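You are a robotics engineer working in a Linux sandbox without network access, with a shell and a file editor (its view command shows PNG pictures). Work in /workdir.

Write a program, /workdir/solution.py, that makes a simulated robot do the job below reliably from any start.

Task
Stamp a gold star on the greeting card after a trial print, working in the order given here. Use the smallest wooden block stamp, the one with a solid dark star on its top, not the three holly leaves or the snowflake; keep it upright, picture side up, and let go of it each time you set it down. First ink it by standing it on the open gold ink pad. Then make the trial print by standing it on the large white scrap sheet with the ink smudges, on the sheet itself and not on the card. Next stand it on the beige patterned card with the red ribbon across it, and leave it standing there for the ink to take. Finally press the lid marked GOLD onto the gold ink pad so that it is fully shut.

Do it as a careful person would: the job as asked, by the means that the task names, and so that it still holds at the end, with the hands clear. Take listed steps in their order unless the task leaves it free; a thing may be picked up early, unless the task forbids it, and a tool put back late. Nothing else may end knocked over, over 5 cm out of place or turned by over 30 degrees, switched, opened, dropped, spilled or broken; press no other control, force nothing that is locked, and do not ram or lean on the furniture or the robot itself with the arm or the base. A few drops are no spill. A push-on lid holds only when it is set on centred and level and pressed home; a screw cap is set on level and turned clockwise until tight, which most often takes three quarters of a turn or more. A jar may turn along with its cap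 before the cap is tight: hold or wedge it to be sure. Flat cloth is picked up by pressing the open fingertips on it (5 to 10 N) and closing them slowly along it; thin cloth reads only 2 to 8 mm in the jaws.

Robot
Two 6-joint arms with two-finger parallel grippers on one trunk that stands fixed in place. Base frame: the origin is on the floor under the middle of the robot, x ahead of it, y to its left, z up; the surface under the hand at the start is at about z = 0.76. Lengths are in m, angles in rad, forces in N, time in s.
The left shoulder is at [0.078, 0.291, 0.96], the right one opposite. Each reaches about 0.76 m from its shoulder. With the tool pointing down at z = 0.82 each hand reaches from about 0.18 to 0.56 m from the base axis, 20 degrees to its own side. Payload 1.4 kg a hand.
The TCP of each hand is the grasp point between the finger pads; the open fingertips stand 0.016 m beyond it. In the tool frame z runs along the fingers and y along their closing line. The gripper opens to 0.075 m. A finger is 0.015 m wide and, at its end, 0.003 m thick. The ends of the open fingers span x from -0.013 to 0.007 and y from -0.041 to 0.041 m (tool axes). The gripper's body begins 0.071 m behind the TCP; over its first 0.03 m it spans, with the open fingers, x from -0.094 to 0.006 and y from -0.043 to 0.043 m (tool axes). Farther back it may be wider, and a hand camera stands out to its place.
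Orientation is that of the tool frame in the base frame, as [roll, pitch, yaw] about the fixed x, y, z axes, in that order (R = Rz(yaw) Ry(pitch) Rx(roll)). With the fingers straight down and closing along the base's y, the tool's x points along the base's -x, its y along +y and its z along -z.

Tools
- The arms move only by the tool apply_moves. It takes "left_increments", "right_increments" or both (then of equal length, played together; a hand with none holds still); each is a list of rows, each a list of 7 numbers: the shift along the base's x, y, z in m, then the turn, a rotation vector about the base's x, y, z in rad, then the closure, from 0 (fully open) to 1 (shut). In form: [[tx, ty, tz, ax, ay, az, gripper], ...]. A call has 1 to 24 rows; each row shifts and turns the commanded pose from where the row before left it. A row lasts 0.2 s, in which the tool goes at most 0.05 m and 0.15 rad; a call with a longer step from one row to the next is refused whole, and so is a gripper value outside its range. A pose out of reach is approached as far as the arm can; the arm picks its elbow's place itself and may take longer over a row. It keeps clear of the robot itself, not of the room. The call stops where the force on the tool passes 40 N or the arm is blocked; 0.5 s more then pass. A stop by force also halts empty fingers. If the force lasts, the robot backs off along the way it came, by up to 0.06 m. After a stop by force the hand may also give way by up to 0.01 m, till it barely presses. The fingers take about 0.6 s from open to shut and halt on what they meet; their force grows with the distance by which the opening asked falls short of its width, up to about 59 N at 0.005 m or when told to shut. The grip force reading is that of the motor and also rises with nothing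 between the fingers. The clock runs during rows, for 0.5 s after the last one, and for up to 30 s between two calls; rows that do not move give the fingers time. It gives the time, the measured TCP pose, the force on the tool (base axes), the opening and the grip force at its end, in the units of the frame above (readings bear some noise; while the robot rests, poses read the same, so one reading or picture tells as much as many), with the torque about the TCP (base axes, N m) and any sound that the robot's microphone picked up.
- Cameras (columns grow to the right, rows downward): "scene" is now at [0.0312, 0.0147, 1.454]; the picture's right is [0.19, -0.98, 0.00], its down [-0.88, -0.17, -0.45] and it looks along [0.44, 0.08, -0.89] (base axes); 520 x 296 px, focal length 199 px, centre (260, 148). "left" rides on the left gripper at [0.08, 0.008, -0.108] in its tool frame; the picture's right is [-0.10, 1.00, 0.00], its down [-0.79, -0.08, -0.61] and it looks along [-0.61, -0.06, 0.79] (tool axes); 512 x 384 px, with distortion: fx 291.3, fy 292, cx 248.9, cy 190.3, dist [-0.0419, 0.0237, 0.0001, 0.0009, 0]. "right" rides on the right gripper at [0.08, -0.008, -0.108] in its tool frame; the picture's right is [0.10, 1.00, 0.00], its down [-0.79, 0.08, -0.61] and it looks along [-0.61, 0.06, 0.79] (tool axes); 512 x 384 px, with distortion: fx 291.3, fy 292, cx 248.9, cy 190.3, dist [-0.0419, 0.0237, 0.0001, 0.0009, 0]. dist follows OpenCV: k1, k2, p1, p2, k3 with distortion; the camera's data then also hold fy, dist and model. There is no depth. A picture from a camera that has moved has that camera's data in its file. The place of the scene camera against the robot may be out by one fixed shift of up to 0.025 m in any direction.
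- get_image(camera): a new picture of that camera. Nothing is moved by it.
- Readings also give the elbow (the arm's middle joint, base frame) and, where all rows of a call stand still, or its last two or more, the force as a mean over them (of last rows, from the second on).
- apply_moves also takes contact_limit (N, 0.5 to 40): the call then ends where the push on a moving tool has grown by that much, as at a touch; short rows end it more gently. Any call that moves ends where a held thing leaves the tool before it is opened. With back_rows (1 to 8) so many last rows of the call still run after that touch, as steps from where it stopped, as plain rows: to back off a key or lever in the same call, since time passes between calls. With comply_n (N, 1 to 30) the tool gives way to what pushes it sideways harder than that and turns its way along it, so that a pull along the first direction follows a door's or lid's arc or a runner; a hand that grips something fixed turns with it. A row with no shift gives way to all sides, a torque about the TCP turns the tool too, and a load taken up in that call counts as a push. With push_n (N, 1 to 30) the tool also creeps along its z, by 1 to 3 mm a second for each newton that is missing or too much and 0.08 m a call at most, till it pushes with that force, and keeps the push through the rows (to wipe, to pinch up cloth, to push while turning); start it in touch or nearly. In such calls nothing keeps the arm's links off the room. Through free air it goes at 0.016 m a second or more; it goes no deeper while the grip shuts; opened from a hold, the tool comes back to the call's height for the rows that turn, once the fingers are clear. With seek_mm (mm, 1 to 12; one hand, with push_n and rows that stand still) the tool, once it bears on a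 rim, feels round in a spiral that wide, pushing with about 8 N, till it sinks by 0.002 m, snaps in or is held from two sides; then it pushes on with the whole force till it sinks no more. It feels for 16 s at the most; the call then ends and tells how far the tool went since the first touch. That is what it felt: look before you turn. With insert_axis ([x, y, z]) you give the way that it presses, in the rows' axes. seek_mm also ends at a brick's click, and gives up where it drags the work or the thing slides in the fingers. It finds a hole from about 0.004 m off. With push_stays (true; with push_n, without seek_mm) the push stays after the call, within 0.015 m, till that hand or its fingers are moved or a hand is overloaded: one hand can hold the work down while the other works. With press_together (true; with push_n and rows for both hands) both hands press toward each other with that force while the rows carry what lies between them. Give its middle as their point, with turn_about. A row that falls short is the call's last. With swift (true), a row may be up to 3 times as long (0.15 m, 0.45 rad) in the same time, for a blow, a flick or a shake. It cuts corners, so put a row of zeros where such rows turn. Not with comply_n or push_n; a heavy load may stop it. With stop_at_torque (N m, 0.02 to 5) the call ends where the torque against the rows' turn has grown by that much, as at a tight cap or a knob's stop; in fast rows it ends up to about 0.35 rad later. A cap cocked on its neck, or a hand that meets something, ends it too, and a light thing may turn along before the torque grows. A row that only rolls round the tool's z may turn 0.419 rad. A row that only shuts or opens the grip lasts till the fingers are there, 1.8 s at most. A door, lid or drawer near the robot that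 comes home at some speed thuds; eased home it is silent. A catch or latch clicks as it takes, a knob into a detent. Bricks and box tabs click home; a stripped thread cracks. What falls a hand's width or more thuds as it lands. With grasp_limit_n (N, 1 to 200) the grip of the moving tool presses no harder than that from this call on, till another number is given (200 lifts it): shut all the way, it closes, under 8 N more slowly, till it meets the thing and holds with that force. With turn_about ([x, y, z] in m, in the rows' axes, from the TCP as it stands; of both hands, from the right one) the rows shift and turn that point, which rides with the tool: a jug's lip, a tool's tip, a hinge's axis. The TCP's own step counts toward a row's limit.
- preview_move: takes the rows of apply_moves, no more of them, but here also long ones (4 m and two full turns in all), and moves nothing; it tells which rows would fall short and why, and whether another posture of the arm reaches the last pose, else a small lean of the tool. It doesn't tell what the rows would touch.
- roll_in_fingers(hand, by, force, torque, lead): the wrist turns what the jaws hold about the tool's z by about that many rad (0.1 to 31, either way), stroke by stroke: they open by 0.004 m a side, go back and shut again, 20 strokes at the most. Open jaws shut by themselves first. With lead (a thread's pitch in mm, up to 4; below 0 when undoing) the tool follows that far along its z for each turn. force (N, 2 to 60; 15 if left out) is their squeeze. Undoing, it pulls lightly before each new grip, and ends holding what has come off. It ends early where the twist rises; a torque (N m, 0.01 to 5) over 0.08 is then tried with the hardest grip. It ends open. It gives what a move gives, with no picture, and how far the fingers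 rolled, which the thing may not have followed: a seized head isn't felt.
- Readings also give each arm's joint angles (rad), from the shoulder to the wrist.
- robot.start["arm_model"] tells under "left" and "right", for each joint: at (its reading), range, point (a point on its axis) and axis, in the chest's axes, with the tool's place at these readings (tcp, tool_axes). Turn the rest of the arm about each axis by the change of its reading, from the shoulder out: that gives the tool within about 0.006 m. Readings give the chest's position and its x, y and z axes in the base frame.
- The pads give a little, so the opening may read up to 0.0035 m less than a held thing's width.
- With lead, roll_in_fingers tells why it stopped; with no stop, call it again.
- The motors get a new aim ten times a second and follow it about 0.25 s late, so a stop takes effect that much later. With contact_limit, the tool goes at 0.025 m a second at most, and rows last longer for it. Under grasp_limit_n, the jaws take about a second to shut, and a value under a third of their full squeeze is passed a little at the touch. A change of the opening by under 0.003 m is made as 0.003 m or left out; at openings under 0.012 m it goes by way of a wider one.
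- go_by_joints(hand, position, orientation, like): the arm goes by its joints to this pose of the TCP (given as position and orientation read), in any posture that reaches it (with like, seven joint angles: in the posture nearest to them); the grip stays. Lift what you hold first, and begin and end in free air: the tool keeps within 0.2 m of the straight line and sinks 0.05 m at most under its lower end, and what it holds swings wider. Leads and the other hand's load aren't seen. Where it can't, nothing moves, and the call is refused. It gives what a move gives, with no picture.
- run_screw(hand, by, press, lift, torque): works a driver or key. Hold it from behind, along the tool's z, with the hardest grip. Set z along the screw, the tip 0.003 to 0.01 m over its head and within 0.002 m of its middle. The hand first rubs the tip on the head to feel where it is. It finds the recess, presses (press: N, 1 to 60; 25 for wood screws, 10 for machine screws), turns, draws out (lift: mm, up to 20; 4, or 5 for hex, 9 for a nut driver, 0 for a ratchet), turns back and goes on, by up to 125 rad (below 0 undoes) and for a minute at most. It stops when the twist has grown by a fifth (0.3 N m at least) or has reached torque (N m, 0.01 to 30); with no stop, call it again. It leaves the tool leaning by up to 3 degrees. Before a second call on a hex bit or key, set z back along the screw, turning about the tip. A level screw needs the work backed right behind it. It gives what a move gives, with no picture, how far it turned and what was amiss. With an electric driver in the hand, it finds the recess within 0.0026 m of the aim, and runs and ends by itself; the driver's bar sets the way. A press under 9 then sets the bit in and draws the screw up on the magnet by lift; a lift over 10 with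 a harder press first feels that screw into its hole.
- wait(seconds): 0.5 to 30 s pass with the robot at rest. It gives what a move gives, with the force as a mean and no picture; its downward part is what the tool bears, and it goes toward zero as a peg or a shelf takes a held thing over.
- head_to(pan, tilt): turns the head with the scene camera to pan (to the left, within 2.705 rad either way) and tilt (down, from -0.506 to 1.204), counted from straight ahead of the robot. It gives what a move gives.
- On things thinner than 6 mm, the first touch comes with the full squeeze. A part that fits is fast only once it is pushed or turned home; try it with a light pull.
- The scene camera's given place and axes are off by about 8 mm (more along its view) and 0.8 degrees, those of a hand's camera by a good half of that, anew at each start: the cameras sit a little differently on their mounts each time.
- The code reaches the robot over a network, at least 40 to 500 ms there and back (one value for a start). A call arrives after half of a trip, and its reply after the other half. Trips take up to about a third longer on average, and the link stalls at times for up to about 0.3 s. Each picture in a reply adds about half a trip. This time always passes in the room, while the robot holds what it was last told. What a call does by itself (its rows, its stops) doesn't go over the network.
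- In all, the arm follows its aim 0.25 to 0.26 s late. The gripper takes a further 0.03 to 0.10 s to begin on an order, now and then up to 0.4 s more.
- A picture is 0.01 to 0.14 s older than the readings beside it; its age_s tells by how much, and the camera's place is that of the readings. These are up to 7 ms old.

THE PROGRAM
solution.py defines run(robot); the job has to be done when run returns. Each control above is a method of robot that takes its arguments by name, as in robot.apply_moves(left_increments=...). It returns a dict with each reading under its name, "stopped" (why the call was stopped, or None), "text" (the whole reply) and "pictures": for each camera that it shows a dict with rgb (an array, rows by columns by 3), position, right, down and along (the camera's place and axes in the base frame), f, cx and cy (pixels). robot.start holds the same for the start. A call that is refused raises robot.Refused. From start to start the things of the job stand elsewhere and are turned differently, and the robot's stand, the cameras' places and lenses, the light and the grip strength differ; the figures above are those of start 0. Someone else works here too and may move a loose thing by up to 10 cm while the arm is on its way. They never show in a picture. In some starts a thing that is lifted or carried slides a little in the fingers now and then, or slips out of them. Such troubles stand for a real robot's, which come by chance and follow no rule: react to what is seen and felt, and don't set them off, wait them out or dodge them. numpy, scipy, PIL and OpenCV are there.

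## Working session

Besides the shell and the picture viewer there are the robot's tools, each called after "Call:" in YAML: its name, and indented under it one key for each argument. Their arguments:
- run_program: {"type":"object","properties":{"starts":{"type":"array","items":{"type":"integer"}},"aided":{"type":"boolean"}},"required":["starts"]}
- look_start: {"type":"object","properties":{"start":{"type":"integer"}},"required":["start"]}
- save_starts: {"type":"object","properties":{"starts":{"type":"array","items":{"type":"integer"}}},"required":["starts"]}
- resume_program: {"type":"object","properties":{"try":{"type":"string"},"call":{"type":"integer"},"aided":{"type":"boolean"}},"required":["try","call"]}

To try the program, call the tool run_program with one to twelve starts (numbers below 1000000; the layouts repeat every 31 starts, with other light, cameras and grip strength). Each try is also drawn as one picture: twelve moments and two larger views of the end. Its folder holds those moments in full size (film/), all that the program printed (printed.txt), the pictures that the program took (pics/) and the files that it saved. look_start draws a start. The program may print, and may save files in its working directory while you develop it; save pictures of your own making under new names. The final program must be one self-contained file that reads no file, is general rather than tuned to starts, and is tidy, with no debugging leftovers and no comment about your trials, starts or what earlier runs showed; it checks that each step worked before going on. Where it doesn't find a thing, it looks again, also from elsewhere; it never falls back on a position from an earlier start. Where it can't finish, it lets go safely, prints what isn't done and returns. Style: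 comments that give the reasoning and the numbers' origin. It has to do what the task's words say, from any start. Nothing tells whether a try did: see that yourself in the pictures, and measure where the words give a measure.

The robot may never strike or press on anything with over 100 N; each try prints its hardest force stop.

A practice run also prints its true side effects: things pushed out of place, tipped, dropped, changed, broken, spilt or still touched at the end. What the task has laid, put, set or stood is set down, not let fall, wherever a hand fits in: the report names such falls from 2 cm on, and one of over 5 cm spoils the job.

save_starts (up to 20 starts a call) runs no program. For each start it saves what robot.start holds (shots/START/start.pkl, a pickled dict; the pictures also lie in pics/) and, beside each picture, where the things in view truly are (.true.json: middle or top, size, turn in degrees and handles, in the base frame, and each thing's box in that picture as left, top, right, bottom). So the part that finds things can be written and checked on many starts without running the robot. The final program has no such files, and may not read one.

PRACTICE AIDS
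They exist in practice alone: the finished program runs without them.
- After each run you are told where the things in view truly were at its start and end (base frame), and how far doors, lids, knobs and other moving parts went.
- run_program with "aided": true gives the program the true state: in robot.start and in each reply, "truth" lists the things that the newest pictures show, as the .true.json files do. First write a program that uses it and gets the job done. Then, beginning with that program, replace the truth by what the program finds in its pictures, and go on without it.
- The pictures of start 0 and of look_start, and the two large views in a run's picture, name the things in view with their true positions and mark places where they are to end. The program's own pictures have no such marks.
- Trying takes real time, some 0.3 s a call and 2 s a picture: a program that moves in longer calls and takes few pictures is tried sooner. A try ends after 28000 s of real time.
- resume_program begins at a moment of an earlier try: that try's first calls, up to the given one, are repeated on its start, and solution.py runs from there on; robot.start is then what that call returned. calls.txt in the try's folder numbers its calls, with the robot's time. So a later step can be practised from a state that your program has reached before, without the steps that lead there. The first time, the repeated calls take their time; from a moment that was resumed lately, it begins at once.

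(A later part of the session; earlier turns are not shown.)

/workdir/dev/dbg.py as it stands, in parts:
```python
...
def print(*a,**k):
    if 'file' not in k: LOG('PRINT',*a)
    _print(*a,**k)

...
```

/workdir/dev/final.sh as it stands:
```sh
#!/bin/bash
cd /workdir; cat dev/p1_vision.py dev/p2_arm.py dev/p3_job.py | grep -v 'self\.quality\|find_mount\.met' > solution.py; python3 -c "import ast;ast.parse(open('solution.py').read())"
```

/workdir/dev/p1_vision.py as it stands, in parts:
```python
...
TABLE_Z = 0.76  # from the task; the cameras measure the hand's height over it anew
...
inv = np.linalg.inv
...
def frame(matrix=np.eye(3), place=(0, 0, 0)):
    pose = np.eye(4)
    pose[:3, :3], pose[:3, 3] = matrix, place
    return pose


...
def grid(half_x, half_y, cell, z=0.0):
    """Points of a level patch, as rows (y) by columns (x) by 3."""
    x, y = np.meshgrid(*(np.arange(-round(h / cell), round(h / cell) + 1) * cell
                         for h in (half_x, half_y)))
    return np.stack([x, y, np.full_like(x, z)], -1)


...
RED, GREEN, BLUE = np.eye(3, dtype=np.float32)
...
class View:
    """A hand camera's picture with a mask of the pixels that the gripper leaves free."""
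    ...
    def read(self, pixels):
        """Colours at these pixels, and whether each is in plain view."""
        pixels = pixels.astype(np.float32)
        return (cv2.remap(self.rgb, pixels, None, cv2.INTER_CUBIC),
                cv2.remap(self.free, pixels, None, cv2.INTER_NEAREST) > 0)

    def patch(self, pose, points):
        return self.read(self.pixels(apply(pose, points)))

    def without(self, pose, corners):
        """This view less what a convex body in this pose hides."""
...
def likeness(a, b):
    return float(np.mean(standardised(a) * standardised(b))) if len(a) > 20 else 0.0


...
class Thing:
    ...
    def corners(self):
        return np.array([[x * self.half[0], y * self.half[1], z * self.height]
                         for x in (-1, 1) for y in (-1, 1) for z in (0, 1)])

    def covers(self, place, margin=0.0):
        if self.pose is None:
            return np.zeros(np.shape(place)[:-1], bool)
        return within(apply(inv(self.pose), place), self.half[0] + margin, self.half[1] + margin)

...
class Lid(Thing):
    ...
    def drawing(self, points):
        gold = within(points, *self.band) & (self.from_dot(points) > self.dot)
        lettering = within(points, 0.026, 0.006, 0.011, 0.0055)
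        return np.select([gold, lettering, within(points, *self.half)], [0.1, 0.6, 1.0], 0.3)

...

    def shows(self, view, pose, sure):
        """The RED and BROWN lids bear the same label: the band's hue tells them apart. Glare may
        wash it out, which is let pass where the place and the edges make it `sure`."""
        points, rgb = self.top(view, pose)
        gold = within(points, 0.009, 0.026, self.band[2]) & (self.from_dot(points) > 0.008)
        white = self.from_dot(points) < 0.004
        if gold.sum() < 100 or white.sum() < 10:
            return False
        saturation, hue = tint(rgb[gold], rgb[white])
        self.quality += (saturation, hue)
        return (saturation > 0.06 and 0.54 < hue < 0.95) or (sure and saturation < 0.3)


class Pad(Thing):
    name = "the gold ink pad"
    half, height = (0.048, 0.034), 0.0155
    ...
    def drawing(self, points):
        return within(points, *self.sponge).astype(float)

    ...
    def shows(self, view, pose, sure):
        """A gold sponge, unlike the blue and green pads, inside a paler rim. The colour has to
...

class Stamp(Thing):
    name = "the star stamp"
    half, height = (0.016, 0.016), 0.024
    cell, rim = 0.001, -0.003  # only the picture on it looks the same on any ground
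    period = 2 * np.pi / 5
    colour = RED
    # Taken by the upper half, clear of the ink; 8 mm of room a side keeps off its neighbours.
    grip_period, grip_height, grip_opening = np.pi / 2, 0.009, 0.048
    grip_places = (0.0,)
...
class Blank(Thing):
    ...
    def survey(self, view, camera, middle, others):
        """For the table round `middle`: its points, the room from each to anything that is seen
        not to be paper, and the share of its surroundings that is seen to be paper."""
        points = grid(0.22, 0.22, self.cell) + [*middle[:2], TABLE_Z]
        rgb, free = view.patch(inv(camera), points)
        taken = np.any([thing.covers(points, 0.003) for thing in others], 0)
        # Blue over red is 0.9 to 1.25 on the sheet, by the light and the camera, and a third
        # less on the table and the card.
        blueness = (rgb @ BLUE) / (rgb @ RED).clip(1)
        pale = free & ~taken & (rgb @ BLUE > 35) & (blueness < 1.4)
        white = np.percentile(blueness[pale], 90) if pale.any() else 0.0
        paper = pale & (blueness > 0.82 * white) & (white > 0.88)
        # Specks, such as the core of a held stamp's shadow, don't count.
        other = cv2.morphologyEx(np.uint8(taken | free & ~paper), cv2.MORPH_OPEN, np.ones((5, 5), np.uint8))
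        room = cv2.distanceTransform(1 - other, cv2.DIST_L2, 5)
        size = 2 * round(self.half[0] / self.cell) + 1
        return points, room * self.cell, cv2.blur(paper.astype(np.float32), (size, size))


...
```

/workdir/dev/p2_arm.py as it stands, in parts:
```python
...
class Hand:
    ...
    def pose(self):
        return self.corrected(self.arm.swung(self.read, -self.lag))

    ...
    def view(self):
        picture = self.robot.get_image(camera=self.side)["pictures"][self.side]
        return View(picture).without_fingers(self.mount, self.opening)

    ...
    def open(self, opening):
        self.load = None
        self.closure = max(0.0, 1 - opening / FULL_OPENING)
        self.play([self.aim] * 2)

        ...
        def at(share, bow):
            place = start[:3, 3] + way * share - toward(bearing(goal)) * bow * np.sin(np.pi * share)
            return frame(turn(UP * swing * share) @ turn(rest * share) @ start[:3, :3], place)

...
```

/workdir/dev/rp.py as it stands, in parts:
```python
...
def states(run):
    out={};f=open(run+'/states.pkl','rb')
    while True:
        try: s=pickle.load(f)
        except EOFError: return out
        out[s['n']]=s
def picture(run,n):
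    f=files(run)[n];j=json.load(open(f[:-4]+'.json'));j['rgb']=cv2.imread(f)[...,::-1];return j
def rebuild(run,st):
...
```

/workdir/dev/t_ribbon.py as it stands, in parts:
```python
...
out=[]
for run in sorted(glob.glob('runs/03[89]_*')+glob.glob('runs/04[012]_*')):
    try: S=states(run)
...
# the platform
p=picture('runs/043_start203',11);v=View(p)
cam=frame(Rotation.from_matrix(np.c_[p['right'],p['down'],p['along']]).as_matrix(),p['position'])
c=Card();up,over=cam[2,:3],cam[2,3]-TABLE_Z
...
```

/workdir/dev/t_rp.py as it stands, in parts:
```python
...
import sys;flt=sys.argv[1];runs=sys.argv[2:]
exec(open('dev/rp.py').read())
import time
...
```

```bash
cd /workdir && cp -r dev /tmp/dev_bak_044 && python3 - <<'EOF'
p='dev/p1_vision.py';s=open(p).read()
old=s[s.index('''    def shows(self, view, pose, sure):
        points, rgb = self.top(view, pose)
        score = likeness(rgb @ self.colour, self.drawing(points))'''):s.index('class Stamp(Thing):')]
new='''    def shows(self, view, pose, sure):
        """The band through its middle has to be truly red, since the stamping platform bears a grey
        one. On the ribbon red leads green by 0.1 (in glare) to 0.4 of their sum."""
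        points, rgb = self.top(view, pose)
        ribbon = self.drawing(points) > 0
        if min(ribbon.sum(), (~ribbon).sum()) < 50:
            return False
        redness = (rgb @ self.colour) / (rgb @ (RED + GREEN)).clip(1)
        lead = np.median(redness[ribbon]) - np.median(redness[~ribbon])
        score = likeness(rgb @ self.colour, ribbon.astype(float))
        self.quality += (score, lead)
        return lead > 0.05 and score > (0.4 if sure else 0.6)


'''
s=s.replace(old,new)
open(p,'w').write(s)
EOF
cat dev/t_rp.py
cat > dev/t_area.py <<'EOF'
# connected paper area at the chosen blank in recorded looks
import sys,glob
exec(open('dev/rp.py').read())
out=[]
def area(view,camera,middle,others,at):
    points = grid(0.22, 0.22, 0.002) + [*middle[:2], TABLE_Z]
    rgb, free = view.patch(inv(camera), points)
    taken = np.any([thing.covers(points, 0.003) for thing in others], 0)
    blueness = (rgb @ BLUE) / (rgb @ RED).clip(1)
    pale = free & ~taken & (rgb @ BLUE > 35) & (blueness < 1.4)
    white = np.percentile(blueness[pale], 90) if pale.any() else 0.0
    paper = pale & (blueness > 0.82 * white) & (white > 0.88)
    n,lab=cv2.connectedComponents(np.uint8(paper),connectivity=4)
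    A=np.bincount(lab.ravel())*0.04;A[0]=0
    d=np.linalg.norm(points[...,:2]-at[:2],axis=2)
    return A[lab[d<0.02]].max(),np.sort(A)[::-1][:3]
for run in sorted(glob.glob('runs/03[89]_*')+glob.glob('runs/04[012]_*')):
    try: S=states(run)
    except Exception: continue
    for n,st in S.items():
        if 'blank' not in st['wanted']: continue
        j,w=rebuild(run,st);h=j.hand;v=h.view()
        if h.load: v=v.without(inv(h.mount)@h.hold,h.load.corners())
        if st['after']['stamp'] is not None and h.load is not j.stamp: v=v.without(inv(h.camera)@st['after']['stamp'],j.stamp.corners())
        if not st['ok']: print('miss',run,n,st['load']);continue
        for k in('lid','pad','card'): getattr(j,k).pose=st['after'][k]
        b=st['after']['blank'][:3,3]
        a,top=area(v,h.camera,b if h.load else j.card.pose[:3,3],(j.lid,j.pad,j.card),b)
        out.append((run[-12:],n,bool(h.load),a,top))
for held in(False,True):
    o=[x for x in out if x[2]==held];print(held,len(o),np.percentile([x[3] for x in o],[0,5,50,100]))
    for x in sorted(o,key=lambda x:x[3])[:5]: print('  ',x)
p=picture('runs/043_start203',40);v=View(p);cam=frame(Rotation.from_matrix(np.c_[p['right'],p['down'],p['along']]).as_matrix(),p['position'])
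print(area(v,cam,np.array([.56,-.305,.76]),[Lid()],np.array([.35,-.41])))
EOF
OMP_NUM_THREADS=1 python3 dev/t_area.py
```

```text
# replay looks of runs; print those whose outcome differs / fails. usage: t_rp.py filter run...
import sys;flt=sys.argv[1];runs=sys.argv[2:]
exec(open('dev/rp.py').read())
import time
for run in runs:
    for n,st in states(run).items():
        if not eval(flt): continue
        j,w=rebuild(run,st);t=time.time()
        try: ok=j.look(*w)
        except Trouble as e: ok=str(e)
        print(run[5:],n,st['ok'],'->',ok,*['%s %s was %s %s'%(k,P(getattr(j,k).pose),P(st['after'][k]),np.round(np.array(getattr(getattr(j,k),'quality',()),float),2)) for k in st['wanted']],'hold %s %s'%(j.hand.hold[:3,3]*1000,np.round(np.array(j.hand.load.quality,float),2)[:2]) if st['load'] else '','%.1fs'%(time.time()-t))
miss runs/042_start108 92 stamp
miss runs/042_start108 95 stamp
False 45 [174.24 209.32 287.6  437.88]
   ('042_start107', 69, False, np.float64(174.24), array([174.24,  90.08,  83.2 ]))
   ('042_start107', 73, False, np.float64(177.56), array([177.56,  90.4 ,  85.72]))
   ('042_start105', 48, False, np.float64(205.72), array([205.72, 112.28,   5.4 ]))
   ('/039_start25', 53, False, np.float64(223.72), array([223.72,  95.52,   4.52]))
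   ('042_start106', 77, False, np.float64(227.28), array([227.28, 112.44,  10.04]))
True 44 [122.64 150.87 201.18 315.68]
   ('042_start109', 83, True, np.float64(122.64), array([122.64,  26.12,   6.28]))
   ('/038_start19', 66, True, np.float64(149.20000000000002), array([149.2 ,   3.92,   0.24]))
   ('/040_start19', 66, True, np.float64(150.36), array([150.36,   2.76,   0.2 ]))
   ('042_start106', 105, True, np.float64(153.76), array([153.76,   5.  ,   2.12]))
   ('s/040_start9', 61, True, np.float64(155.08), array([155.08,   3.28,   0.16]))
(np.float64(24.96), array([344.32,  25.32,  24.96]))
```

```bash
cd /workdir && python3 - <<'EOF'
p='dev/p1_vision.py';s=open(p).read()
old='''        size = 2 * round(self.half[0] / self.cell) + 1
        return points, room * self.cell, cv2.blur(paper.astype(np.float32), (size, size))
'''
new='''        # Labels and sticker sheets are white too, but none of them is larger than a lid's 65 cm2.
        pieces = cv2.connectedComponents(np.uint8(paper), connectivity=4)[1]
        sheet = paper & (np.bincount(pieces.ravel())[pieces] * self.cell ** 2 > 0.008)
        size = 2 * round(self.half[0] / self.cell) + 1
        return points, room * self.cell, cv2.blur(sheet.astype(np.float32), (size, size))
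'''
assert old in s
s=s.replace(old,new)
s=s.replace("not to be paper, and the share of its surroundings that is seen to be paper.","not to be paper, and the share of its surroundings that is seen to be the sheet.")
open(p,'w').write(s)
EOF
grep -h -o "Lid \[[^]]*\] q\[[^]]*\]" runs/03[89]_*/log.txt runs/04[012]_*/log.txt | python3 -c "
import sys,re,numpy as np
Q=[eval(re.search(r'q(\[.*\])',l).group(1)) for l in sys.stdin]
Q=np.array([q for q in Q if len(q)==4]);print(len(Q));print(np.percentile(Q,[0,1,5,50],axis=0));print(Q[Q[:,2]<0.2])
"
(OMP_NUM_THREADS=1 python3 dev/t_rp.py "'blank' in st['wanted'] or 'card' in st['wanted']" runs/038_* runs/039_* runs/042_* > /tmp/r1.txt & OMP_NUM_THREADS=1 python3 dev/t_rp.py "'blank' in st['wanted'] or 'card' in st['wanted']" runs/040_* runs/041_* > /tmp/r2.txt; wait); cat /tmp/r1.txt /tmp/r2.txt | wc -l;  cat /tmp/r1.txt /tmp/r2.txt | grep -v "True -> True\|False -> False"
```

```text
510
[[0.88   0.57   0.15   0.5   ]
 [0.9    0.75   0.5318 0.63  ]
 [0.95   0.86   0.65   0.65  ]
 [1.     1.     0.76   0.67  ]]
[[0.9  1.   0.15 0.5 ]]
Still running in the background as job /tmp/bash_jobs.1000/ba2014442068 (pid 10974).
```

```bash
cd /workdir && cat /tmp/r1.txt /tmp/r2.txt | wc -l; cat /tmp/r1.txt /tmp/r2.txt | grep -c "True -> True"; cat /tmp/r1.txt /tmp/r2.txt | grep -v "True -> True"; cat /tmp/bash_jobs.1000/ba2014442068/stderr | tail
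```

```text
717
446
038_start12 9 False -> False lid [370.9 -112.2 0.0 y91.5 t0.0] was [370.9 -112.2 0.0 y91.5 t0.0] [1.   1.   0.72 0.66] pad [531.1 -176.4 -21.0 y75.9 t5.0] was [531.1 -176.4 -21.0 y75.9 t5.0] [0.97 0.6  0.51 0.61 0.91 1.   0.84] card None was None [0.23 0.52] stamp [392.9 -190.6 0.7 y-179.5 t0.1] was [392.9 -190.6 0.7 y-179.5 t0.1] [0.99 0.65]  13.5s
038_start12 12 False -> False card None was None [0.07 0.8 ]  2.2s
038_start12 37 False -> False card None was None [0.16 0.95]  2.7s
038_start12 38 False -> False card None was None [0.14 0.95]  2.5s
038_start13 9 False -> False lid [372.1 -121.5 0.0 y89.5 t0.0] was [372.1 -121.5 0.0 y89.5 t0.0] [1.   1.   0.71 0.66] pad [470.7 -104.5 -0.4 y102.0 t1.9] was [470.7 -104.5 -0.4 y102.0 t1.9] [0.8  0.8  0.56 0.64 0.96 1.   0.91] card None was None [0.38 0.47] stamp [474.6 -215.8 0.1 y57.9 t0.2] was [474.6 -215.8 0.1 y57.9 t0.2] [0.99 0.64]  13.0s
038_start13 12 False -> False card None was None [0.25 0.55]  1.7s
038_start14 10 False -> False lid [368.5 -69.0 0.0 y94.1 t0.0] was [368.5 -69.0 0.0 y94.1 t0.0] [1.   1.   0.75 0.67] pad [495.0 -40.3 -6.3 y169.8 t2.1] was [495.0 -40.3 -6.3 y169.8 t2.1] [0.93 1.   0.6  0.64 0.94 1.   0.88] card None was None [0.34 0.86] stamp [450.4 -149.8 0.4 y-104.6 t0.4] was [450.4 -149.8 0.4 y-104.6 t0.4] [0.98 0.64]  12.8s
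038_start14 13 False -> False card None was None [0.1  0.52]  1.9s
038_start14 40 False -> False card None was None [0.2  0.55]  2.3s
038_start14 41 False -> False card None was None [0.23 0.55]  2.4s
038_start14 43 False -> False card None was None [0.1 0.6]  2.7s
038_start14 44 False -> False card None was None [0.1  0.71]  2.8s
038_start16 10 False -> False lid [319.4 -125.4 -0.0 y91.4 t0.0] was [319.4 -125.4 -0.0 y91.4 t0.0] [1.   0.82 0.73 0.66] pad [425.5 -114.5 -3.0 y116.7 t0.9] was [425.5 -114.5 -3.0 y116.7 t0.9] [0.87 0.99 0.57 0.63 0.95 1.   0.86] card [348.5 129.0 -2.6 y44.2 t0.3] was [348.5 129.0 -2.6 y44.2 t0.3] [0.96 0.68 0.91 0.32] stamp None was None [0.74 0.26]  12.8s
038_start17 9 False -> False lid [366.9 -67.1 0.0 y88.4 t0.0] was [366.9 -67.1 0.0 y88.4 t0.0] [1.   1.   0.74 0.68] pad [492.8 -108.8 -5.9 y69.9 t2.6] was [492.8 -108.8 -5.9 y69.9 t2.6] [0.86 0.72 0.56 0.64 0.96 1.   0.89] card None was None [0.38 0.54] stamp [386.8 -165.2 -0.9 y111.8 t0.1] was [386.8 -165.2 -0.9 y111.8 t0.1] [0.99 0.65]  13.4s
038_start17 12 False -> False card None was None [0.15 0.58]  2.0s
038_start17 15 False -> False card None was None [0.1  0.65]  1.6s
038_start17 18 False -> False card None was None [0.16 0.69]  2.2s
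038_start17 43 False -> False card None was None [0.19 0.93]  2.5s
038_start17 44 False -> False card None was None [0.18 0.64]  2.3s
038_start17 46 False -> False card None was None [0.18 0.91]  2.4s
038_start17 47 False -> False card None was None [0.16 0.92]  2.7s
038_start18 8 False -> False lid [368.1 -113.3 0.0 y89.5 t0.0] was [368.1 -113.3 0.0 y89.5 t0.0] [1.   1.   0.74 0.67] pad None was None [0.18 0.51] card None was None [0.14 0.94] stamp [447.0 -206.2 -0.0 y12.2 t0.3] was [447.0 -206.2 -0.0 y12.2 t0.3] [0.98 0.64]  14.7s
038_start19 9 False -> False lid [323.8 -15.9 0.0 y85.8 t0.0] was [323.8 -15.9 0.0 y85.8 t0.0] [1.   0.94 0.76 0.68] pad [421.8 -92.1 -2.4 y3.4 t0.5] was [421.8 -92.1 -2.4 y3.4 t0.5] [0.91 1.   0.58 0.63 0.95 1.   0.89] card None was None [0.17 0.54] stamp [327.6 -113.7 -0.1 y53.4 t0.0] was [327.6 -113.7 -0.1 y53.4 t0.0] [0.99 0.64]  14.0s
038_start19 12 False -> False card None was None [0.07 0.75]  1.7s
038_start19 15 False -> False card None was None [0.18 0.47]  1.9s
038_start19 18 False -> False card None was None [0.08 0.71]  1.7s
038_start19 43 False -> False card None was None [0.19 0.53]  2.3s
038_start19 44 False -> False card None was None [0.2  0.55]  2.7s
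038_start19 46 False -> False card None was None [0.4  0.53]  1.8s
038_start19 47 False -> False card None was None [0.32 0.53]  1.7s
038_start7 10 False -> False lid [372.2 -20.4 0.0 y87.8 t0.0] was [372.2 -20.4 0.0 y87.8 t0.0] [1.   0.93 0.75 0.67] pad [486.5 -21.4 -6.6 y88.8 t2.0] was [486.5 -21.4 -6.6 y88.8 t2.0] [0.88 1.   0.56 0.67 0.95 1.   0.89] card None was None [0.19 1.  ] stamp [497.9 -102.6 0.5 y-179.7 t0.0] was [497.9 -102.6 0.5 y-179.7 t0.0] [0.99 0.67]  12.1s
038_start7 13 False -> False card None was None [0.2  0.78]  1.7s
038_start7 43 False -> False card None was None [0.1  0.67]  2.2s
038_start7 44 False -> False card None was None [0.26 0.52]  2.5s
038_start7 46 False -> False card None was None [0.24 0.58]  2.1s
038_start7 47 False -> False card None was None [0.19 0.54]  2.1s
039_start19 9 False -> False lid [323.4 -16.0 -0.0 y85.6 t0.0] was [323.4 -16.0 -0.0 y85.6 t0.0] [1.   0.94 0.76 0.68] pad [421.4 -92.3 -2.7 y3.3 t0.3] was [421.4 -92.3 -2.7 y3.3 t0.3] [0.92 1.   0.58 0.63 0.95 1.   0.89] card None was None [0.19 0.53] stamp [327.0 -114.0 1.0 y53.2 t0.1] was [327.0 -114.0 1.0 y53.2 t0.1] [0.99 0.64]  13.4s
039_start19 12 False -> False card None was None [0.08 0.7 ]  1.7s
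039_start19 15 False -> False card None was None [0.5  0.73]  1.8s
039_start19 18 False -> False card None was None [0.11 0.7 ]  2.1s
039_start19 43 False -> False card None was None [0.07 0.62]  2.8s
039_start19 44 False -> False card None was None [0.22 0.55]  2.6s
039_start19 46 False -> False card None was None [0.3  0.54]  2.6s
039_start19 47 False -> False card None was None [0.33 0.53]  2.0s
039_start20 10 False -> False lid [369.4 -71.9 0.0 y89.5 t0.0] was [369.4 -71.9 0.0 y89.5 t0.0] [1.   1.   0.75 0.67] pad [502.3 -61.9 -1.5 y104.6 t0.4] was [502.3 -61.9 -1.5 y104.6 t0.4] [0.84 0.95 0.59 0.67 0.94 1.   0.87] card None was None [0.24 1.  ] stamp [434.1 -190.3 -1.1 y91.3 t0.1] was [434.1 -190.3 -1.1 y91.3 t0.1] [0.99 0.64]  14.5s
039_start20 13 False -> False card None was None [0.16 0.64]  1.9s
039_start20 16 False -> False card None was None [0.07 0.81]  1.5s
039_start20 19 False -> False card None was None [0.26 0.49]  1.7s
039_start20 44 False -> False card None was None [0.2  0.75]  2.3s
039_start20 45 False -> False card None was None [0.16 0.81]  2.5s
039_start20 47 False -> False card None was None [0.29 0.44]  2.2s
039_start20 48 False -> False card None was None [0.29 0.44]  2.5s
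039_start21 10 False -> False lid [418.8 -60.8 0.0 y93.8 t0.0] was [418.8 -60.8 0.0 y93.8 t0.0] [1.   1.   0.73 0.67] pad [546.4 -43.1 -5.5 y49.5 t2.5] was [546.4 -43.1 -5.5 y49.5 t2.5] [0.92 0.77 0.58 0.64 0.94 1.   0.86] card None was None [0.41 0.58] stamp [406.7 -166.4 0.6 y-91.0 t0.1] was [406.7 -166.4 0.6 y-91.0 t0.1] [0.99 0.63]  13.6s
039_start21 13 False -> False card None was None [0.45 0.81]  2.2s
039_start21 16 False -> False card None was None [0.24 0.59]  1.9s
039_start21 19 False -> False card None was None [0.43 0.79]  1.7s
039_start21 46 False -> False card None was None [0.1  0.92]  2.1s
039_start21 47 False -> False card None was None [0.12 0.88]  2.6s
039_start21 49 False -> False card None was None [0.19 0.53]  2.5s
039_start21 50 False -> False card None was None [0.08 0.64]  2.4s
039_start23 10 False -> False lid [313.7 -17.9 0.0 y93.6 t0.0] was [313.7 -17.9 0.0 y93.6 t0.0] [1.   1.   0.74 0.67] pad [418.9 -1.3 -2.0 y30.3 t0.4] was [418.9 -1.3 -2.0 y30.3 t0.4] [0.9  1.   0.61 0.65 0.95 1.   0.88] card None was None [0.29 0.82] stamp [406.9 -105.4 0.1 y24.6 t0.1] was [406.9 -105.4 0.1 y24.6 t0.1] [0.99 0.64]  11.2s
039_start23 13 False -> False card None was None [0.22 0.76]  1.5s
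039_start25 10 False -> False lid [366.9 -63.3 0.0 y93.8 t0.0] was [366.9 -63.3 0.0 y93.8 t0.0] [1.   1.   0.75 0.67] pad [478.0 -55.3 -1.6 y94.1 t1.0] was [478.0 -55.3 -1.6 y94.1 t1.0] [0.85 0.98 0.56 0.66 0.95 1.   0.87] card None was None [0.23 0.45] stamp [436.5 -161.3 -0.0 y-53.4 t0.1] was [436.5 -161.3 -0.0 y-53.4 t0.1] [0.99 0.64]  11.1s
039_start25 13 False -> False card None was None [0.37 0.84]  1.3s
039_start25 16 False -> False card None was None [0.22 0.47]  1.4s
039_start25 19 False -> False card None was None [0.11 0.71]  2.2s
039_start25 44 False -> False card None was None [0.15 0.63]  2.3s
039_start25 45 False -> False card None was None [0.28 0.58]  1.7s
039_start25 47 False -> False card None was None [0.03 0.76]  1.7s
039_start25 48 False -> False card None was None [0.01 0.74]  1.9s
039_start26 9 False -> False lid [367.3 -62.1 -0.0 y89.7 t0.0] was [367.3 -62.1 -0.0 y89.7 t0.0] [1.   1.   0.75 0.67] pad [493.7 -64.0 -2.8 y46.5 t0.8] was [493.7 -64.0 -2.8 y46.5 t0.8] [0.9  0.98 0.58 0.64 0.95 1.   0.89] card None was None [0.2  0.75] stamp [456.9 -161.0 2.7 y168.1 t0.0] was [456.9 -161.0 2.7 y168.1 t0.0] [0.99 0.65]  12.6s
039_start26 12 False -> False card None was None [0.48 0.57]  2.1s
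039_start26 15 False -> False card None was None [0.35 0.58]  1.7s
039_start26 18 False -> False card None was None [0.39 0.53]  2.1s
039_start26 43 False -> False card None was None [0.36 0.95]  2.4s
039_start26 44 False -> False card None was None [0.34 0.96]  2.2s
039_start26 46 False -> False card None was None [0.28 0.84]  2.2s
039_start26 47 False -> False card None was None [0.27 0.82]  2.3s
039_start27 10 False -> False lid [369.9 -22.6 -0.0 y90.1 t0.0] was [369.9 -22.6 -0.0 y90.1 t0.0] [1.   0.93 0.74 0.68] pad [483.4 -34.7 -8.8 y168.0 t2.4] was [483.4 -34.7 -8.8 y168.0 t2.4] [0.98 1.   0.59 0.65 0.95 1.   0.87] card None was None [0.2 0.7] stamp None was None [0.7  0.09]  11.9s
039_start27 13 False -> False card None was None [0.09 1.  ] stamp None was None [0.62 0.1 ]  4.2s
039_start27 16 False -> False card None was None [0.68 0.53] stamp [547.5 -124.0 -0.8 y-39.3 t0.1] was [547.5 -124.0 -0.8 y-39.3 t0.1] [0.99 0.65]  4.1s
039_start27 19 False -> False card None was None [0.12 0.48]  1.9s
039_start27 22 False -> False card None was None [0.11 0.81]  1.8s
039_start27 48 False -> False card None was None [0.19 0.61]  2.5s
039_start27 49 False -> False card None was None [0.22 0.65]  2.5s
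039_start27 51 False -> False card None was None [0.18 0.55]  2.3s
039_start27 52 False -> False card None was None [0.23 0.69]  2.6s
039_start28 10 False -> False lid [368.0 -71.2 -0.0 y93.9 t0.0] was [368.0 -71.2 -0.0 y93.9 t0.0] [1.   1.   0.74 0.67] pad [501.2 -72.9 -1.3 y31.8 t0.8] was [501.2 -72.9 -1.3 y31.8 t0.8] [0.89 0.95 0.58 0.64 0.95 1.   0.88] card None was None [0.17 0.74] stamp [505.6 -168.6 -0.3 y3.0 t0.1] was [505.6 -168.6 -0.3 y3.0 t0.1] [0.99 0.64]  14.9s
039_start28 13 False -> False card None was None [0.32 0.61]  2.0s
039_start28 38 False -> False card None was None [0.2  0.55]  3.0s
039_start28 39 False -> False card None was None [0.17 0.6 ]  2.8s
039_start28 41 False -> False card None was None [0.12 0.75]  2.5s
039_start28 42 False -> False card None was None [0.13 0.77]  2.3s
042_start105 9 False -> False lid [370.1 -110.7 0.0 y91.9 t0.0] was [370.1 -110.7 0.0 y91.9 t0.0] [1.   1.   0.72 0.66] pad None was None [0.56 0.6 ] card None was None [0.09 0.74] stamp None was None [0.]  15.4s
042_start105 12 False -> False pad [514.8 -177.0 0.0 y76.8 t0.0] was [514.8 -177.0 0.0 y76.8 t0.0] [0.88 0.97 0.48 0.62 0.9  1.   0.76] card [398.2 135.7 2.1 y44.6 t0.1] was [398.2 135.7 2.1 y44.6 t0.1] [1.   0.57 0.91 0.32] stamp None was None [0.]  6.2s
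042_start106 8 False -> False lid [371.5 -120.6 0.0 y89.4 t0.0] was [371.5 -120.6 0.0 y89.4 t0.0] [1.   1.   0.7  0.66] pad [470.4 -103.6 -0.7 y101.9 t1.4] was [470.4 -103.6 -0.7 y101.9 t1.4] [0.79 0.8  0.55 0.64 0.96 1.   0.9 ] card None was None [0.22 1.  ] stamp [472.3 -214.6 2.1 y57.8 t0.2] was [472.3 -214.6 2.1 y57.8 t0.2] [0.99 0.66]  13.2s
042_start106 11 False -> False card None was None [0.12 0.58]  2.1s
042_start106 14 False -> False card None was None [0.1  0.51]  1.4s
042_start106 17 False -> False card None was None [0.27 0.69]  2.2s
042_start106 38 False -> False card None was None [0.25 1.  ]  1.9s
042_start106 41 False -> False card None was None [0.08 0.51]  2.1s
042_start106 66 False -> False card None was None [0.2  0.73]  2.3s
042_start106 67 False -> False card None was None [0.22 0.72]  2.4s
042_start107 10 False -> False lid [367.9 -70.2 0.0 y94.7 t0.0] was [367.9 -70.2 0.0 y94.7 t0.0] [1.   1.   0.74 0.66] pad [494.5 -40.2 -7.4 y170.4 t1.7] was [494.5 -40.2 -7.4 y170.4 t1.7] [0.95 1.   0.58 0.65 0.94 1.   0.89] card None was None [0.27 0.67] stamp [450.9 -150.2 -0.3 y-104.0 t0.1] was [450.9 -150.2 -0.3 y-104.0 t0.1] [0.99 0.65]  15.2s
042_start107 13 False -> False card None was None [0.24 0.53]  2.4s
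042_start107 43 False -> False card None was None [0.34 0.57]  2.9s
042_start107 44 False -> False card None was None [0.32 0.58]  2.5s
042_start107 46 False -> False card None was None [0.37 0.43]  2.7s
042_start107 47 False -> False card None was None [0.32 0.6 ]  2.7s
042_start108 10 False -> False lid [420.0 -65.2 0.0 y87.6 t0.0] was [420.0 -65.2 0.0 y87.6 t0.0] [1.   1.   0.73 0.68] pad None was None [0.67 0.51] card None was None [0.25 0.86] stamp None was None [0.73 0.08]  16.0s
042_start108 13 False -> False pad [562.8 -73.7 -5.6 y174.7 t1.4] was [562.8 -73.7 -5.6 y174.7 t1.4] [0.9  1.   0.6  0.65 0.94 1.   0.89] card None was None [0.15 0.51] stamp [576.1 -156.1 -0.3 y-117.1 t0.0] was [576.1 -156.1 -0.3 y-117.1 t0.0] [0.99 0.65]  7.2s
042_start108 16 False -> False card None was None [0.12 0.57]  2.3s
042_start108 37 False -> False card None was None [0.11 0.92]  2.1s
042_start108 40 False -> False card None was None [0.1  0.58]  2.2s
042_start108 67 False -> False card None was None [0.23 0.97]  2.7s
042_start108 68 False -> False card None was None [0.29 0.97]  2.7s
042_start108 70 False -> False card None was None [0.11 0.82]  2.6s
042_start108 71 False -> False card None was None [0.11 0.82]  2.5s
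042_start108 92 False -> False blank [395.3 15.3 0.0 y7.7 t0.0] was [395.3 15.3 0.0 y7.7 t0.0] [] hold [ 5.7  -0.01 29.17] [0.91 0.46] 0.5s
042_start108 95 False -> False blank [395.3 15.3 0.0 y7.7 t0.0] was [395.3 15.3 0.0 y7.7 t0.0] [] hold [ 5.86  0.01 29.5 ] [0.94 0.6 ] 0.4s
042_start108 130 False -> False card [421.4 256.3 0.0 y58.8 t0.0] was [421.4 256.3 0.0 y58.8 t0.0] [0.43 0.45] hold [ 2.06 -0.16 22.56] [0.95 0.62] 2.1s
042_start108 132 False -> False card [421.4 256.3 0.0 y58.8 t0.0] was [421.4 256.3 0.0 y58.8 t0.0] [0.43 0.52] hold [ 2.09 -0.17 22.55] [0.96 0.63] 2.1s
042_start108 134 False -> False card [421.4 256.3 0.0 y58.8 t0.0] was [421.4 256.3 0.0 y58.8 t0.0] [0.44 0.44] hold [ 2.12 -0.18 22.53] [0.96 0.6 ] 2.3s
042_start108 136 False -> False card [421.4 256.3 0.0 y58.8 t0.0] was [421.4 256.3 0.0 y58.8 t0.0] [0.34 0.72] hold [ 2.14 -0.19 22.43] [0.96 0.64] 2.2s
042_start108 138 False -> False card [421.4 256.3 0.0 y58.8 t0.0] was [421.4 256.3 0.0 y58.8 t0.0] [0.15 0.53] hold [ 2.16 -0.2  22.39] [0.94 0.62] 1.7s
042_start108 140 False -> False card [421.4 256.3 0.0 y58.8 t0.0] was [421.4 256.3 0.0 y58.8 t0.0] [0.05 0.32] hold [ 2.14 -0.2  22.94] [0.9  0.59] 2.2s
042_start108 142 False -> False card [421.4 256.3 0.0 y58.8 t0.0] was [421.4 256.3 0.0 y58.8 t0.0] [0.41 0.33] hold [ 2.17 -0.2  23.  ] [0.98 0.58] 2.1s
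042_start108 144 False -> False card [421.4 256.3 0.0 y58.8 t0.0] was [421.4 256.3 0.0 y58.8 t0.0] [0.   0.48] hold [ 2.18 -0.2  22.63] [0.91 0.61] 2.2s
< truncated lines 131-136 >
...]  1.7s
042_start110 18 False -> False card None was None [0.43 0.47]  2.5s
042_start110 41 False -> False card None was None [0.64 0.59]  1.8s
042_start110 44 False -> False card None was None [0.23 0.56]  2.2s
042_start110 137 False -> False card [493.1 208.4 0.0 y56.0 t0.0] was [493.1 208.4 0.0 y56.0 t0.0] [0.07 0.39] hold [ 0.73 -0.05 22.77] [0.94 0.61] 2.1s
042_start110 139 False -> False card [493.1 208.4 0.0 y56.0 t0.0] was [493.1 208.4 0.0 y56.0 t0.0] [0.08 0.41] hold [ 0.75 -0.07 22.79] [0.94 0.62] 2.4s
042_start110 141 False -> False card [493.1 208.4 0.0 y56.0 t0.0] was [493.1 208.4 0.0 y56.0 t0.0] [0.23 0.44] hold [ 0.76 -0.08 22.77] [0.95 0.61] 2.1s
042_start110 143 False -> False card [493.1 208.4 0.0 y56.0 t0.0] was [493.1 208.4 0.0 y56.0 t0.0] [0.07 0.57] hold [ 0.78 -0.09 22.63] [0.94 0.63] 2.4s
040_start15 9 False -> False lid [419.5 -65.2 -0.0 y87.6 t0.0] was [419.5 -65.2 -0.0 y87.6 t0.0] [1.   1.   0.72 0.68] pad None was None [0.36 0.7 ] card None was None [0.09 0.54] stamp None was None [0.]  13.7s
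040_start15 12 False -> False pad [562.8 -73.8 -5.0 y174.7 t1.4] was [562.8 -73.8 -5.0 y174.7 t1.4] [0.9  1.   0.59 0.65 0.94 1.   0.88] card None was None [0.22 0.53] stamp [575.4 -156.2 0.6 y-117.6 t0.2] was [575.4 -156.2 0.6 y-117.6 t0.2] [0.99 0.65]  6.0s
040_start15 15 False -> False card None was None [0.14 0.8 ]  1.6s
040_start15 42 False -> False card None was None [0.38 1.  ]  2.4s
040_start15 43 False -> False card None was None [0.34 1.  ]  2.5s
040_start15 45 False -> False card None was None [0.17 0.53]  2.3s
040_start15 46 False -> False card None was None [0.19 0.53]  2.5s
040_start19 9 False -> False lid [323.2 -16.2 -0.0 y85.7 t0.0] was [323.2 -16.2 -0.0 y85.7 t0.0] [1.   0.94 0.76 0.68] pad [421.1 -92.5 -2.6 y3.3 t0.4] was [421.1 -92.5 -2.6 y3.3 t0.4] [0.91 1.   0.58 0.64 0.95 1.   0.89] card None was None [0.22 0.53] stamp [326.9 -114.2 1.0 y53.3 t0.2] was [326.9 -114.2 1.0 y53.3 t0.2] [0.99 0.64]  13.0s
040_start19 12 False -> False card None was None [0.09 0.73]  1.6s
040_start19 15 False -> False card None was None [0.13 0.75]  2.1s
040_start19 18 False -> False card None was None [0.12 0.66]  2.2s
040_start19 43 False -> False card None was None [0.2  0.55]  2.5s
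040_start19 44 False -> False card None was None [0.15 0.58]  2.4s
040_start19 46 False -> False card None was None [0.25 0.55]  1.9s
040_start19 47 False -> False card None was None [0.39 0.54]  2.1s
040_start20 10 False -> False lid [369.4 -72.2 0.0 y89.5 t0.0] was [369.4 -72.2 0.0 y89.5 t0.0] [1.   1.   0.76 0.67] pad [502.5 -62.2 -1.7 y104.6 t0.5] was [502.5 -62.2 -1.7 y104.6 t0.5] [0.84 0.95 0.59 0.66 0.94 1.   0.87] card None was None [0.24 1.  ] stamp [433.8 -190.7 -0.2 y91.4 t0.1] was [433.8 -190.7 -0.2 y91.4 t0.1] [0.99 0.64]  13.5s
040_start20 13 False -> False card None was None [0.13 0.71]  1.7s
040_start20 16 False -> False card None was None [0.18 0.85]  1.7s
040_start20 19 False -> False card None was None [0.14 0.72]  2.1s
040_start20 44 False -> False card None was None [0.17 0.97]  2.5s
040_start20 45 False -> False card None was None [0.17 0.97]  2.7s
040_start20 47 False -> False card None was None [0.1  0.59]  2.8s
040_start20 48 False -> False card None was None [0.1  0.59]  2.4s
040_start22 9 False -> False lid [421.0 -70.2 0.0 y91.8 t0.0] was [421.0 -70.2 0.0 y91.8 t0.0] [1.   1.   0.72 0.68] pad [561.1 -55.8 -5.2 y41.8 t2.4] was [561.1 -55.8 -5.2 y41.8 t2.4] [0.98 0.96 0.59 0.64 0.95 1.   0.88] card None was None [0.36 0.64] stamp [501.3 -171.8 -0.6 y3.9 t0.1] was [501.3 -171.8 -0.6 y3.9 t0.1] [0.99 0.6 ]  13.0s
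040_start22 12 False -> False card None was None [0.53 0.78]  1.9s
040_start22 15 False -> False card None was None [0.11 0.92]  1.7s
040_start22 18 False -> False card None was None [0.21 0.83]  2.1s
040_start22 46 False -> False card None was None [0.37 0.48]  2.4s
040_start22 47 False -> False card None was None [0.39 0.48]  2.3s
040_start22 49 False -> False card None was None [0.18 0.52]  2.4s
040_start22 50 False -> False card None was None [0.04 0.64]  2.5s
040_start24 9 False -> False lid [417.9 -70.6 0.0 y93.1 t0.0] was [417.9 -70.6 0.0 y93.1 t0.0] [1.   1.   0.71 0.68] pad [505.9 -65.6 -3.1 y95.8 t1.5] was [505.9 -65.6 -3.1 y95.8 t1.5] [0.85 0.98 0.54 0.65 0.94 1.   0.89] card None was None [0.38 0.97] stamp None was None [0.8  0.31]  14.8s
040_start24 12 False -> False card None was None [0.29 0.44] stamp None was None [0.84 0.03]  5.2s
040_start24 15 False -> False card None was None [0.24 0.43] stamp [588.0 -169.6 -0.8 y-66.8 t0.1] was [588.0 -169.6 -0.8 y-66.8 t0.1] [0.99 0.62]  4.7s
040_start24 18 False -> False card None was None [0.07 0.47]  1.7s
040_start24 21 False -> False card None was None [0.45 0.68]  1.7s
040_start24 48 False -> False card None was None [0.18 0.62]  2.1s
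040_start24 49 False -> False card None was None [0.1 0.6]  2.6s
040_start24 51 False -> False card None was None [0.16 0.52]  2.7s
040_start24 52 False -> False card None was None [0.22 0.46]  2.3s
040_start29 10 False -> False lid [367.8 -63.0 0.0 y89.9 t0.0] was [367.8 -63.0 0.0 y89.9 t0.0] [1.   1.   0.75 0.67] pad [479.1 -72.5 -0.3 y110.9 t1.3] was [479.1 -72.5 -0.3 y110.9 t1.3] [0.84 0.94 0.58 0.64 0.94 1.   0.87] card None was None [0.36 1.  ] stamp [436.4 -170.8 -0.2 y-154.8 t0.2] was [436.4 -170.8 -0.2 y-154.8 t0.2] [0.99 0.62]  13.0s
040_start29 13 False -> False card None was None [0.27 0.8 ]  2.2s
040_start29 16 False -> False card None was None [0.31 0.44]  1.5s
040_start29 19 False -> False card None was None [0.1  0.75]  1.6s
040_start29 46 False -> False card None was None [0.17 0.56]  2.9s
040_start29 47 False -> False card None was None [0.23 0.52]  2.4s
040_start29 49 False -> False card None was None [0.32 0.58]  2.1s
040_start29 50 False -> False card None was None [0.3  0.57]  2.3s
040_start30 10 False -> False lid [373.3 -120.7 0.0 y92.2 t0.0] was [373.3 -120.7 0.0 y92.2 t0.0] [1.   1.   0.71 0.66] pad [487.9 -92.2 -3.0 y167.8 t0.5] was [487.9 -92.2 -3.0 y167.8 t0.5] [0.86 0.72 0.55 0.67 0.94 1.   0.91] card None was None [0.28 0.72] stamp [504.1 -178.9 3.7 y-154.3 t0.0] was [504.1 -178.9 3.7 y-154.3 t0.0] [0.99 0.66]  14.2s
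040_start30 13 False -> False card None was None [0.19 0.53]  1.9s
040_start30 40 False -> False card None was None [0.27 0.97]  2.5s
040_start30 41 False -> False card None was None [0.27 0.97]  2.4s
040_start9 9 False -> False lid [316.3 -119.1 0.0 y87.1 t0.0] was [316.3 -119.1 0.0 y87.1 t0.0] [1.   0.81 0.72 0.66] pad [427.4 -124.2 -3.3 y87.0 t0.5] was [427.4 -124.2 -3.3 y87.0 t0.5] [0.89 0.98 0.54 0.65 0.94 1.   0.86] card None was None [0.18 0.7 ] stamp [425.5 -225.4 -0.9 y22.1 t0.4] was [425.5 -225.4 -0.9 y22.1 t0.4] [0.99 0.67]  13.7s
040_start9 12 False -> False card None was None [0.2  0.55]  1.8s
040_start9 15 False -> False card None was None [0.17 0.66]  1.8s
040_start9 18 False -> False card None was None [0.21 0.53]  1.9s
041_start101 10 False -> False lid [420.6 -75.5 0.0 y87.4 t0.0] was [420.6 -75.5 0.0 y87.4 t0.0] [1.   1.   0.72 0.68] pad [524.6 -71.0 -3.7 y90.8 t0.3] was [524.6 -71.0 -3.7 y90.8 t0.3] [0.82 0.83 0.58 0.66 0.94 1.   0.88] card None was None [0.42 0.72] stamp None was None [0.78 0.04]  13.4s
041_start101 13 False -> False card None was None [0.39 0.69] stamp None was None [0.]  5.0s
041_start101 16 False -> False card None was None [0.25 0.94] stamp [601.8 -171.0 -1.1 y-90.9 t0.2] was [601.8 -171.0 -1.1 y-90.9 t0.2] [0.99 0.66]  4.4s
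041_start101 19 False -> False card None was None [1.   0.47]  2.2s
041_start101 22 False -> False card None was None [0.2  0.67]  1.9s
041_start101 49 False -> False card None was None [0.75 0.57]  2.5s
041_start101 50 False -> False card None was None [0.73 0.57]  2.5s
041_start101 52 False -> False card None was None [0.18 0.86]  1.8s
041_start101 53 False -> False card None was None [0.14 0.83]  1.6s
041_start103 9 False -> False lid [369.8 -71.2 0.0 y90.9 t0.0] was [369.8 -71.2 0.0 y90.9 t0.0] [1.   1.   0.76 0.67] pad [487.9 -52.3 -5.2 y74.2 t1.8] was [487.9 -52.3 -5.2 y74.2 t1.8] [0.89 1.   0.59 0.64 0.95 1.   0.87] card None was None [0.27 0.6 ] stamp [463.4 -169.1 1.5 y138.3 t0.1] was [463.4 -169.1 1.5 y138.3 t0.1] [0.98 0.66]  10.2s
041_start103 12 False -> False card None was None [0.03 0.58]  1.7s
041_start103 15 False -> False card None was None [0.15 0.57]  1.4s
041_start103 18 False -> False card None was None [0.05 0.64]  2.0s
041_start103 46 False -> False card None was None [0.11 0.86]  2.5s
041_start103 47 False -> False card None was None [0.6  0.53]  2.0s
041_start103 49 False -> False card None was None [0.37 0.7 ]  1.8s
041_start103 50 False -> False card None was None [0.13 0.74]  1.9s
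041_start104 10 False -> False lid [370.1 -73.0 0.0 y86.3 t0.0] was [370.1 -73.0 0.0 y86.3 t0.0] [1.   1.   0.76 0.67] pad [542.4 -81.8 -19.0 y85.6 t3.7] was [542.4 -81.8 -19.0 y85.6 t3.7] [0.95 0.64 0.56 0.67 0.94 1.   0.88] card None was None [0.34 0.92] stamp [396.9 -190.5 -1.3 y-17.2 t0.2] was [396.9 -190.5 -1.3 y-17.2 t0.2] [0.99 0.63]  13.3s
041_start104 13 False -> False card None was None [0.12 0.54]  1.5s
041_start104 16 False -> False card None was None [0.17 0.66]  1.1s
041_start104 19 False -> False card None was None [0.12 0.78]  1.8s
041_start104 51 False -> False card None was None [0.15 0.9 ]  2.3s
041_start104 52 False -> False card None was None [0.15 0.89]  2.0s
041_start104 54 False -> False card None was None [0.1  0.59]  2.2s
041_start104 55 False -> False card None was None [0.1  0.59]  2.1s
041_start124 10 False -> False lid [367.9 -65.1 0.0 y90.2 t0.0] was [367.9 -65.1 0.0 y90.2 t0.0] [1.   1.   0.73 0.67] pad [460.4 -57.6 -1.0 y97.7 t1.4] was [460.4 -57.6 -1.0 y97.7 t1.4] [0.85 1.   0.55 0.66 0.95 1.   0.87] card None was None [0.33 0.49] stamp [544.2 -169.1 -0.4 y-86.0 t0.0] was [544.2 -169.1 -0.4 y-86.0 t0.0] [0.99 0.63]  13.3s
041_start124 13 False -> False card None was None [0.16 0.82]  1.4s
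041_start125 10 False -> False lid [370.5 -118.7 0.0 y92.9 t0.0] was [370.5 -118.7 0.0 y92.9 t0.0] [1.   1.   0.71 0.66] pad [499.8 -103.2 -4.1 y25.8 t2.5] was [499.8 -103.2 -4.1 y25.8 t2.5] [0.9  0.62 0.57 0.66 0.94 1.   0.87] card None was None [0.18 1.  ] stamp [380.3 -234.2 1.5 y-64.4 t0.2] was [380.3 -234.2 1.5 y-64.4 t0.2] [0.99 0.65]  13.1s
041_start125 13 False -> False card None was None [0.37 0.5 ]  2.1s
041_start125 16 False -> False card None was None [0.33 0.78]  1.6s
041_start125 19 False -> False card None was None [0.28 0.49]  1.9s
041_start125 49 False -> False card None was None [0.22 0.78]  2.5s
041_start125 50 False -> False card None was None [0.19 0.71]  2.7s
041_start125 52 False -> False card None was None [0.18 0.61]  2.4s
041_start125 53 False -> False card None was None [0.28 0.64]  2.3s
041_start126 10 False -> False lid [415.0 -57.9 0.0 y93.0 t0.0] was [415.0 -57.9 0.0 y93.0 t0.0] [1.   1.   0.71 0.67] pad None was None [0.36 0.71] card None was None [0.27 0.81] stamp [437.6 -141.1 -1.2 y-35.5 t0.1] was [437.6 -141.1 -1.2 y-35.5 t0.1] [0.99 0.65]  15.4s
041_start126 13 False -> False pad [548.2 -92.3 0.0 y66.3 t0.0] was [548.2 -92.3 0.0 y66.3 t0.0] [0.97 1.   0.55 0.64 0.95 1.   0.89] card None was None [0.31 0.94]  5.7s
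041_start126 16 False -> False card None was None [0.31 0.54]  2.6s
041_start126 19 False -> False card None was None [0.35 0.86]  1.7s
041_start126 22 False -> False card None was None [1.   0.49]  2.5s
041_start126 47 False -> False card None was None [0.23 0.44]  3.2s
041_start126 48 False -> False card None was None [0.27 0.44]  3.4s
041_start126 50 False -> False card None was None [0.02 0.68]  2.6s
041_start126 51 False -> False card None was None [0.03 0.64]  2.9s
041_start127 9 False -> False lid [317.4 -68.9 -0.0 y87.3 t0.0] was [317.4 -68.9 -0.0 y87.3 t0.0] [1.   1.   0.75 0.67] pad [430.3 -72.5 -6.0 y87.5 t1.1] was [430.3 -72.5 -6.0 y87.5 t1.1] [0.96 1.   0.56 0.64 0.95 1.   0.86] card None was None [0.12 0.95] stamp [362.9 -164.2 -2.0 y135.3 t0.1] was [362.9 -164.2 -2.0 y135.3 t0.1] [0.99 0.66]  14.2s
041_start127 12 False -> False card None was None [0.11 0.69]  2.2s
041_start127 37 False -> False card None was None [0.19 0.61]  2.4s
041_start127 38 False -> False card None was None [0.21 0.6 ]  2.7s
041_start127 40 False -> False card None was None [0.13 0.58]  2.0s
041_start127 41 False -> False card None was None [0.19 0.48]  2.0s
041_start128 8 False -> False lid [369.1 -64.9 0.0 y93.1 t0.0] was [369.1 -64.9 0.0 y93.1 t0.0] [1.   1.   0.74 0.67] pad [500.2 -60.1 -7.7 y169.9 t2.2] was [500.2 -60.1 -7.7 y169.9 t2.2] [0.95 0.86 0.55 0.66 0.95 1.   0.88] card None was None [0.33 0.66] stamp [451.2 -165.3 -0.6 y107.9 t0.1] was [451.2 -165.3 -0.6 y107.9 t0.1] [0.99 0.64]  13.1s
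041_start128 11 False -> False card None was None [0.35 0.83]  2.5s
041_start128 14 False -> False card None was None [0.7  0.69]  1.7s
041_start128 17 False -> False card None was None [0.14 0.42]  2.4s
041_start128 45 False -> False card None was None [0.23 0.81]  2.7s
041_start128 46 False -> False card None was None [0.22 0.81]  2.5s
041_start128 48 False -> False card None was None [0.16 0.49]  2.7s
041_start128 49 False -> False card None was None [0.44 0.46]  2.5s
041_start129 10 False -> False lid [318.4 -13.0 0.0 y90.4 t0.0] was [318.4 -13.0 0.0 y90.4 t0.0] [1.   0.96 0.76 0.67] pad [443.1 -42.3 -5.2 y67.5 t2.0] was [443.1 -42.3 -5.2 y67.5 t2.0] [0.99 1.   0.61 0.63 0.95 1.   0.88] card None was None [0.15 0.58] stamp [337.0 -96.2 0.2 y-76.6 t0.3] was [337.0 -96.2 0.2 y-76.6 t0.3] [0.99 0.63]  15.3s
041_start129 13 False -> False card None was None [0.5  0.39]  2.4s
041_start129 16 False -> False card None was None [0.17 0.76]  2.0s
041_start129 19 False -> False card None was None [0.33 0.47]  2.9s
041_start129 44 False -> False card None was None [0.13 1.  ]  2.9s
041_start129 45 False -> False card None was None [0.09 0.87]  2.8s
041_start129 47 False -> False card None was None [0.22 0.51]  2.8s
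041_start129 48 False -> False card None was None [0.28 0.46]  2.6s
041_start130 9 False -> False lid [421.9 -73.3 0.0 y92.7 t0.0] was [421.9 -73.3 0.0 y92.7 t0.0] [1.   1.   0.73 0.68] pad [556.2 -78.3 -10.5 y172.8 t2.7] was [556.2 -78.3 -10.5 y172.8 t2.7] [0.87 0.59 0.55 0.67 0.95 1.   0.9 ] card None was None [0.45 0.42] stamp [520.2 -168.6 -0.0 y-34.8 t0.0] was [520.2 -168.6 -0.0 y-34.8 t0.0] [0.99 0.62]  15.1s
041_start130 12 False -> False card None was None [0.18 0.84]  1.9s
041_start130 15 False -> False card None was None [0.42 0.81]  1.8s
041_start130 18 False -> False card None was None [0.59 0.35]  2.1s
041_start130 44 False -> False card None was None [0.38 0.49]  2.9s
041_start130 45 False -> False card None was None [0.55 0.62]  2.7s
041_start130 47 False -> False card None was None [0.16 0.53]  3.0s
041_start130 48 False -> False card None was None [0.33 0.67]  2.7s
```

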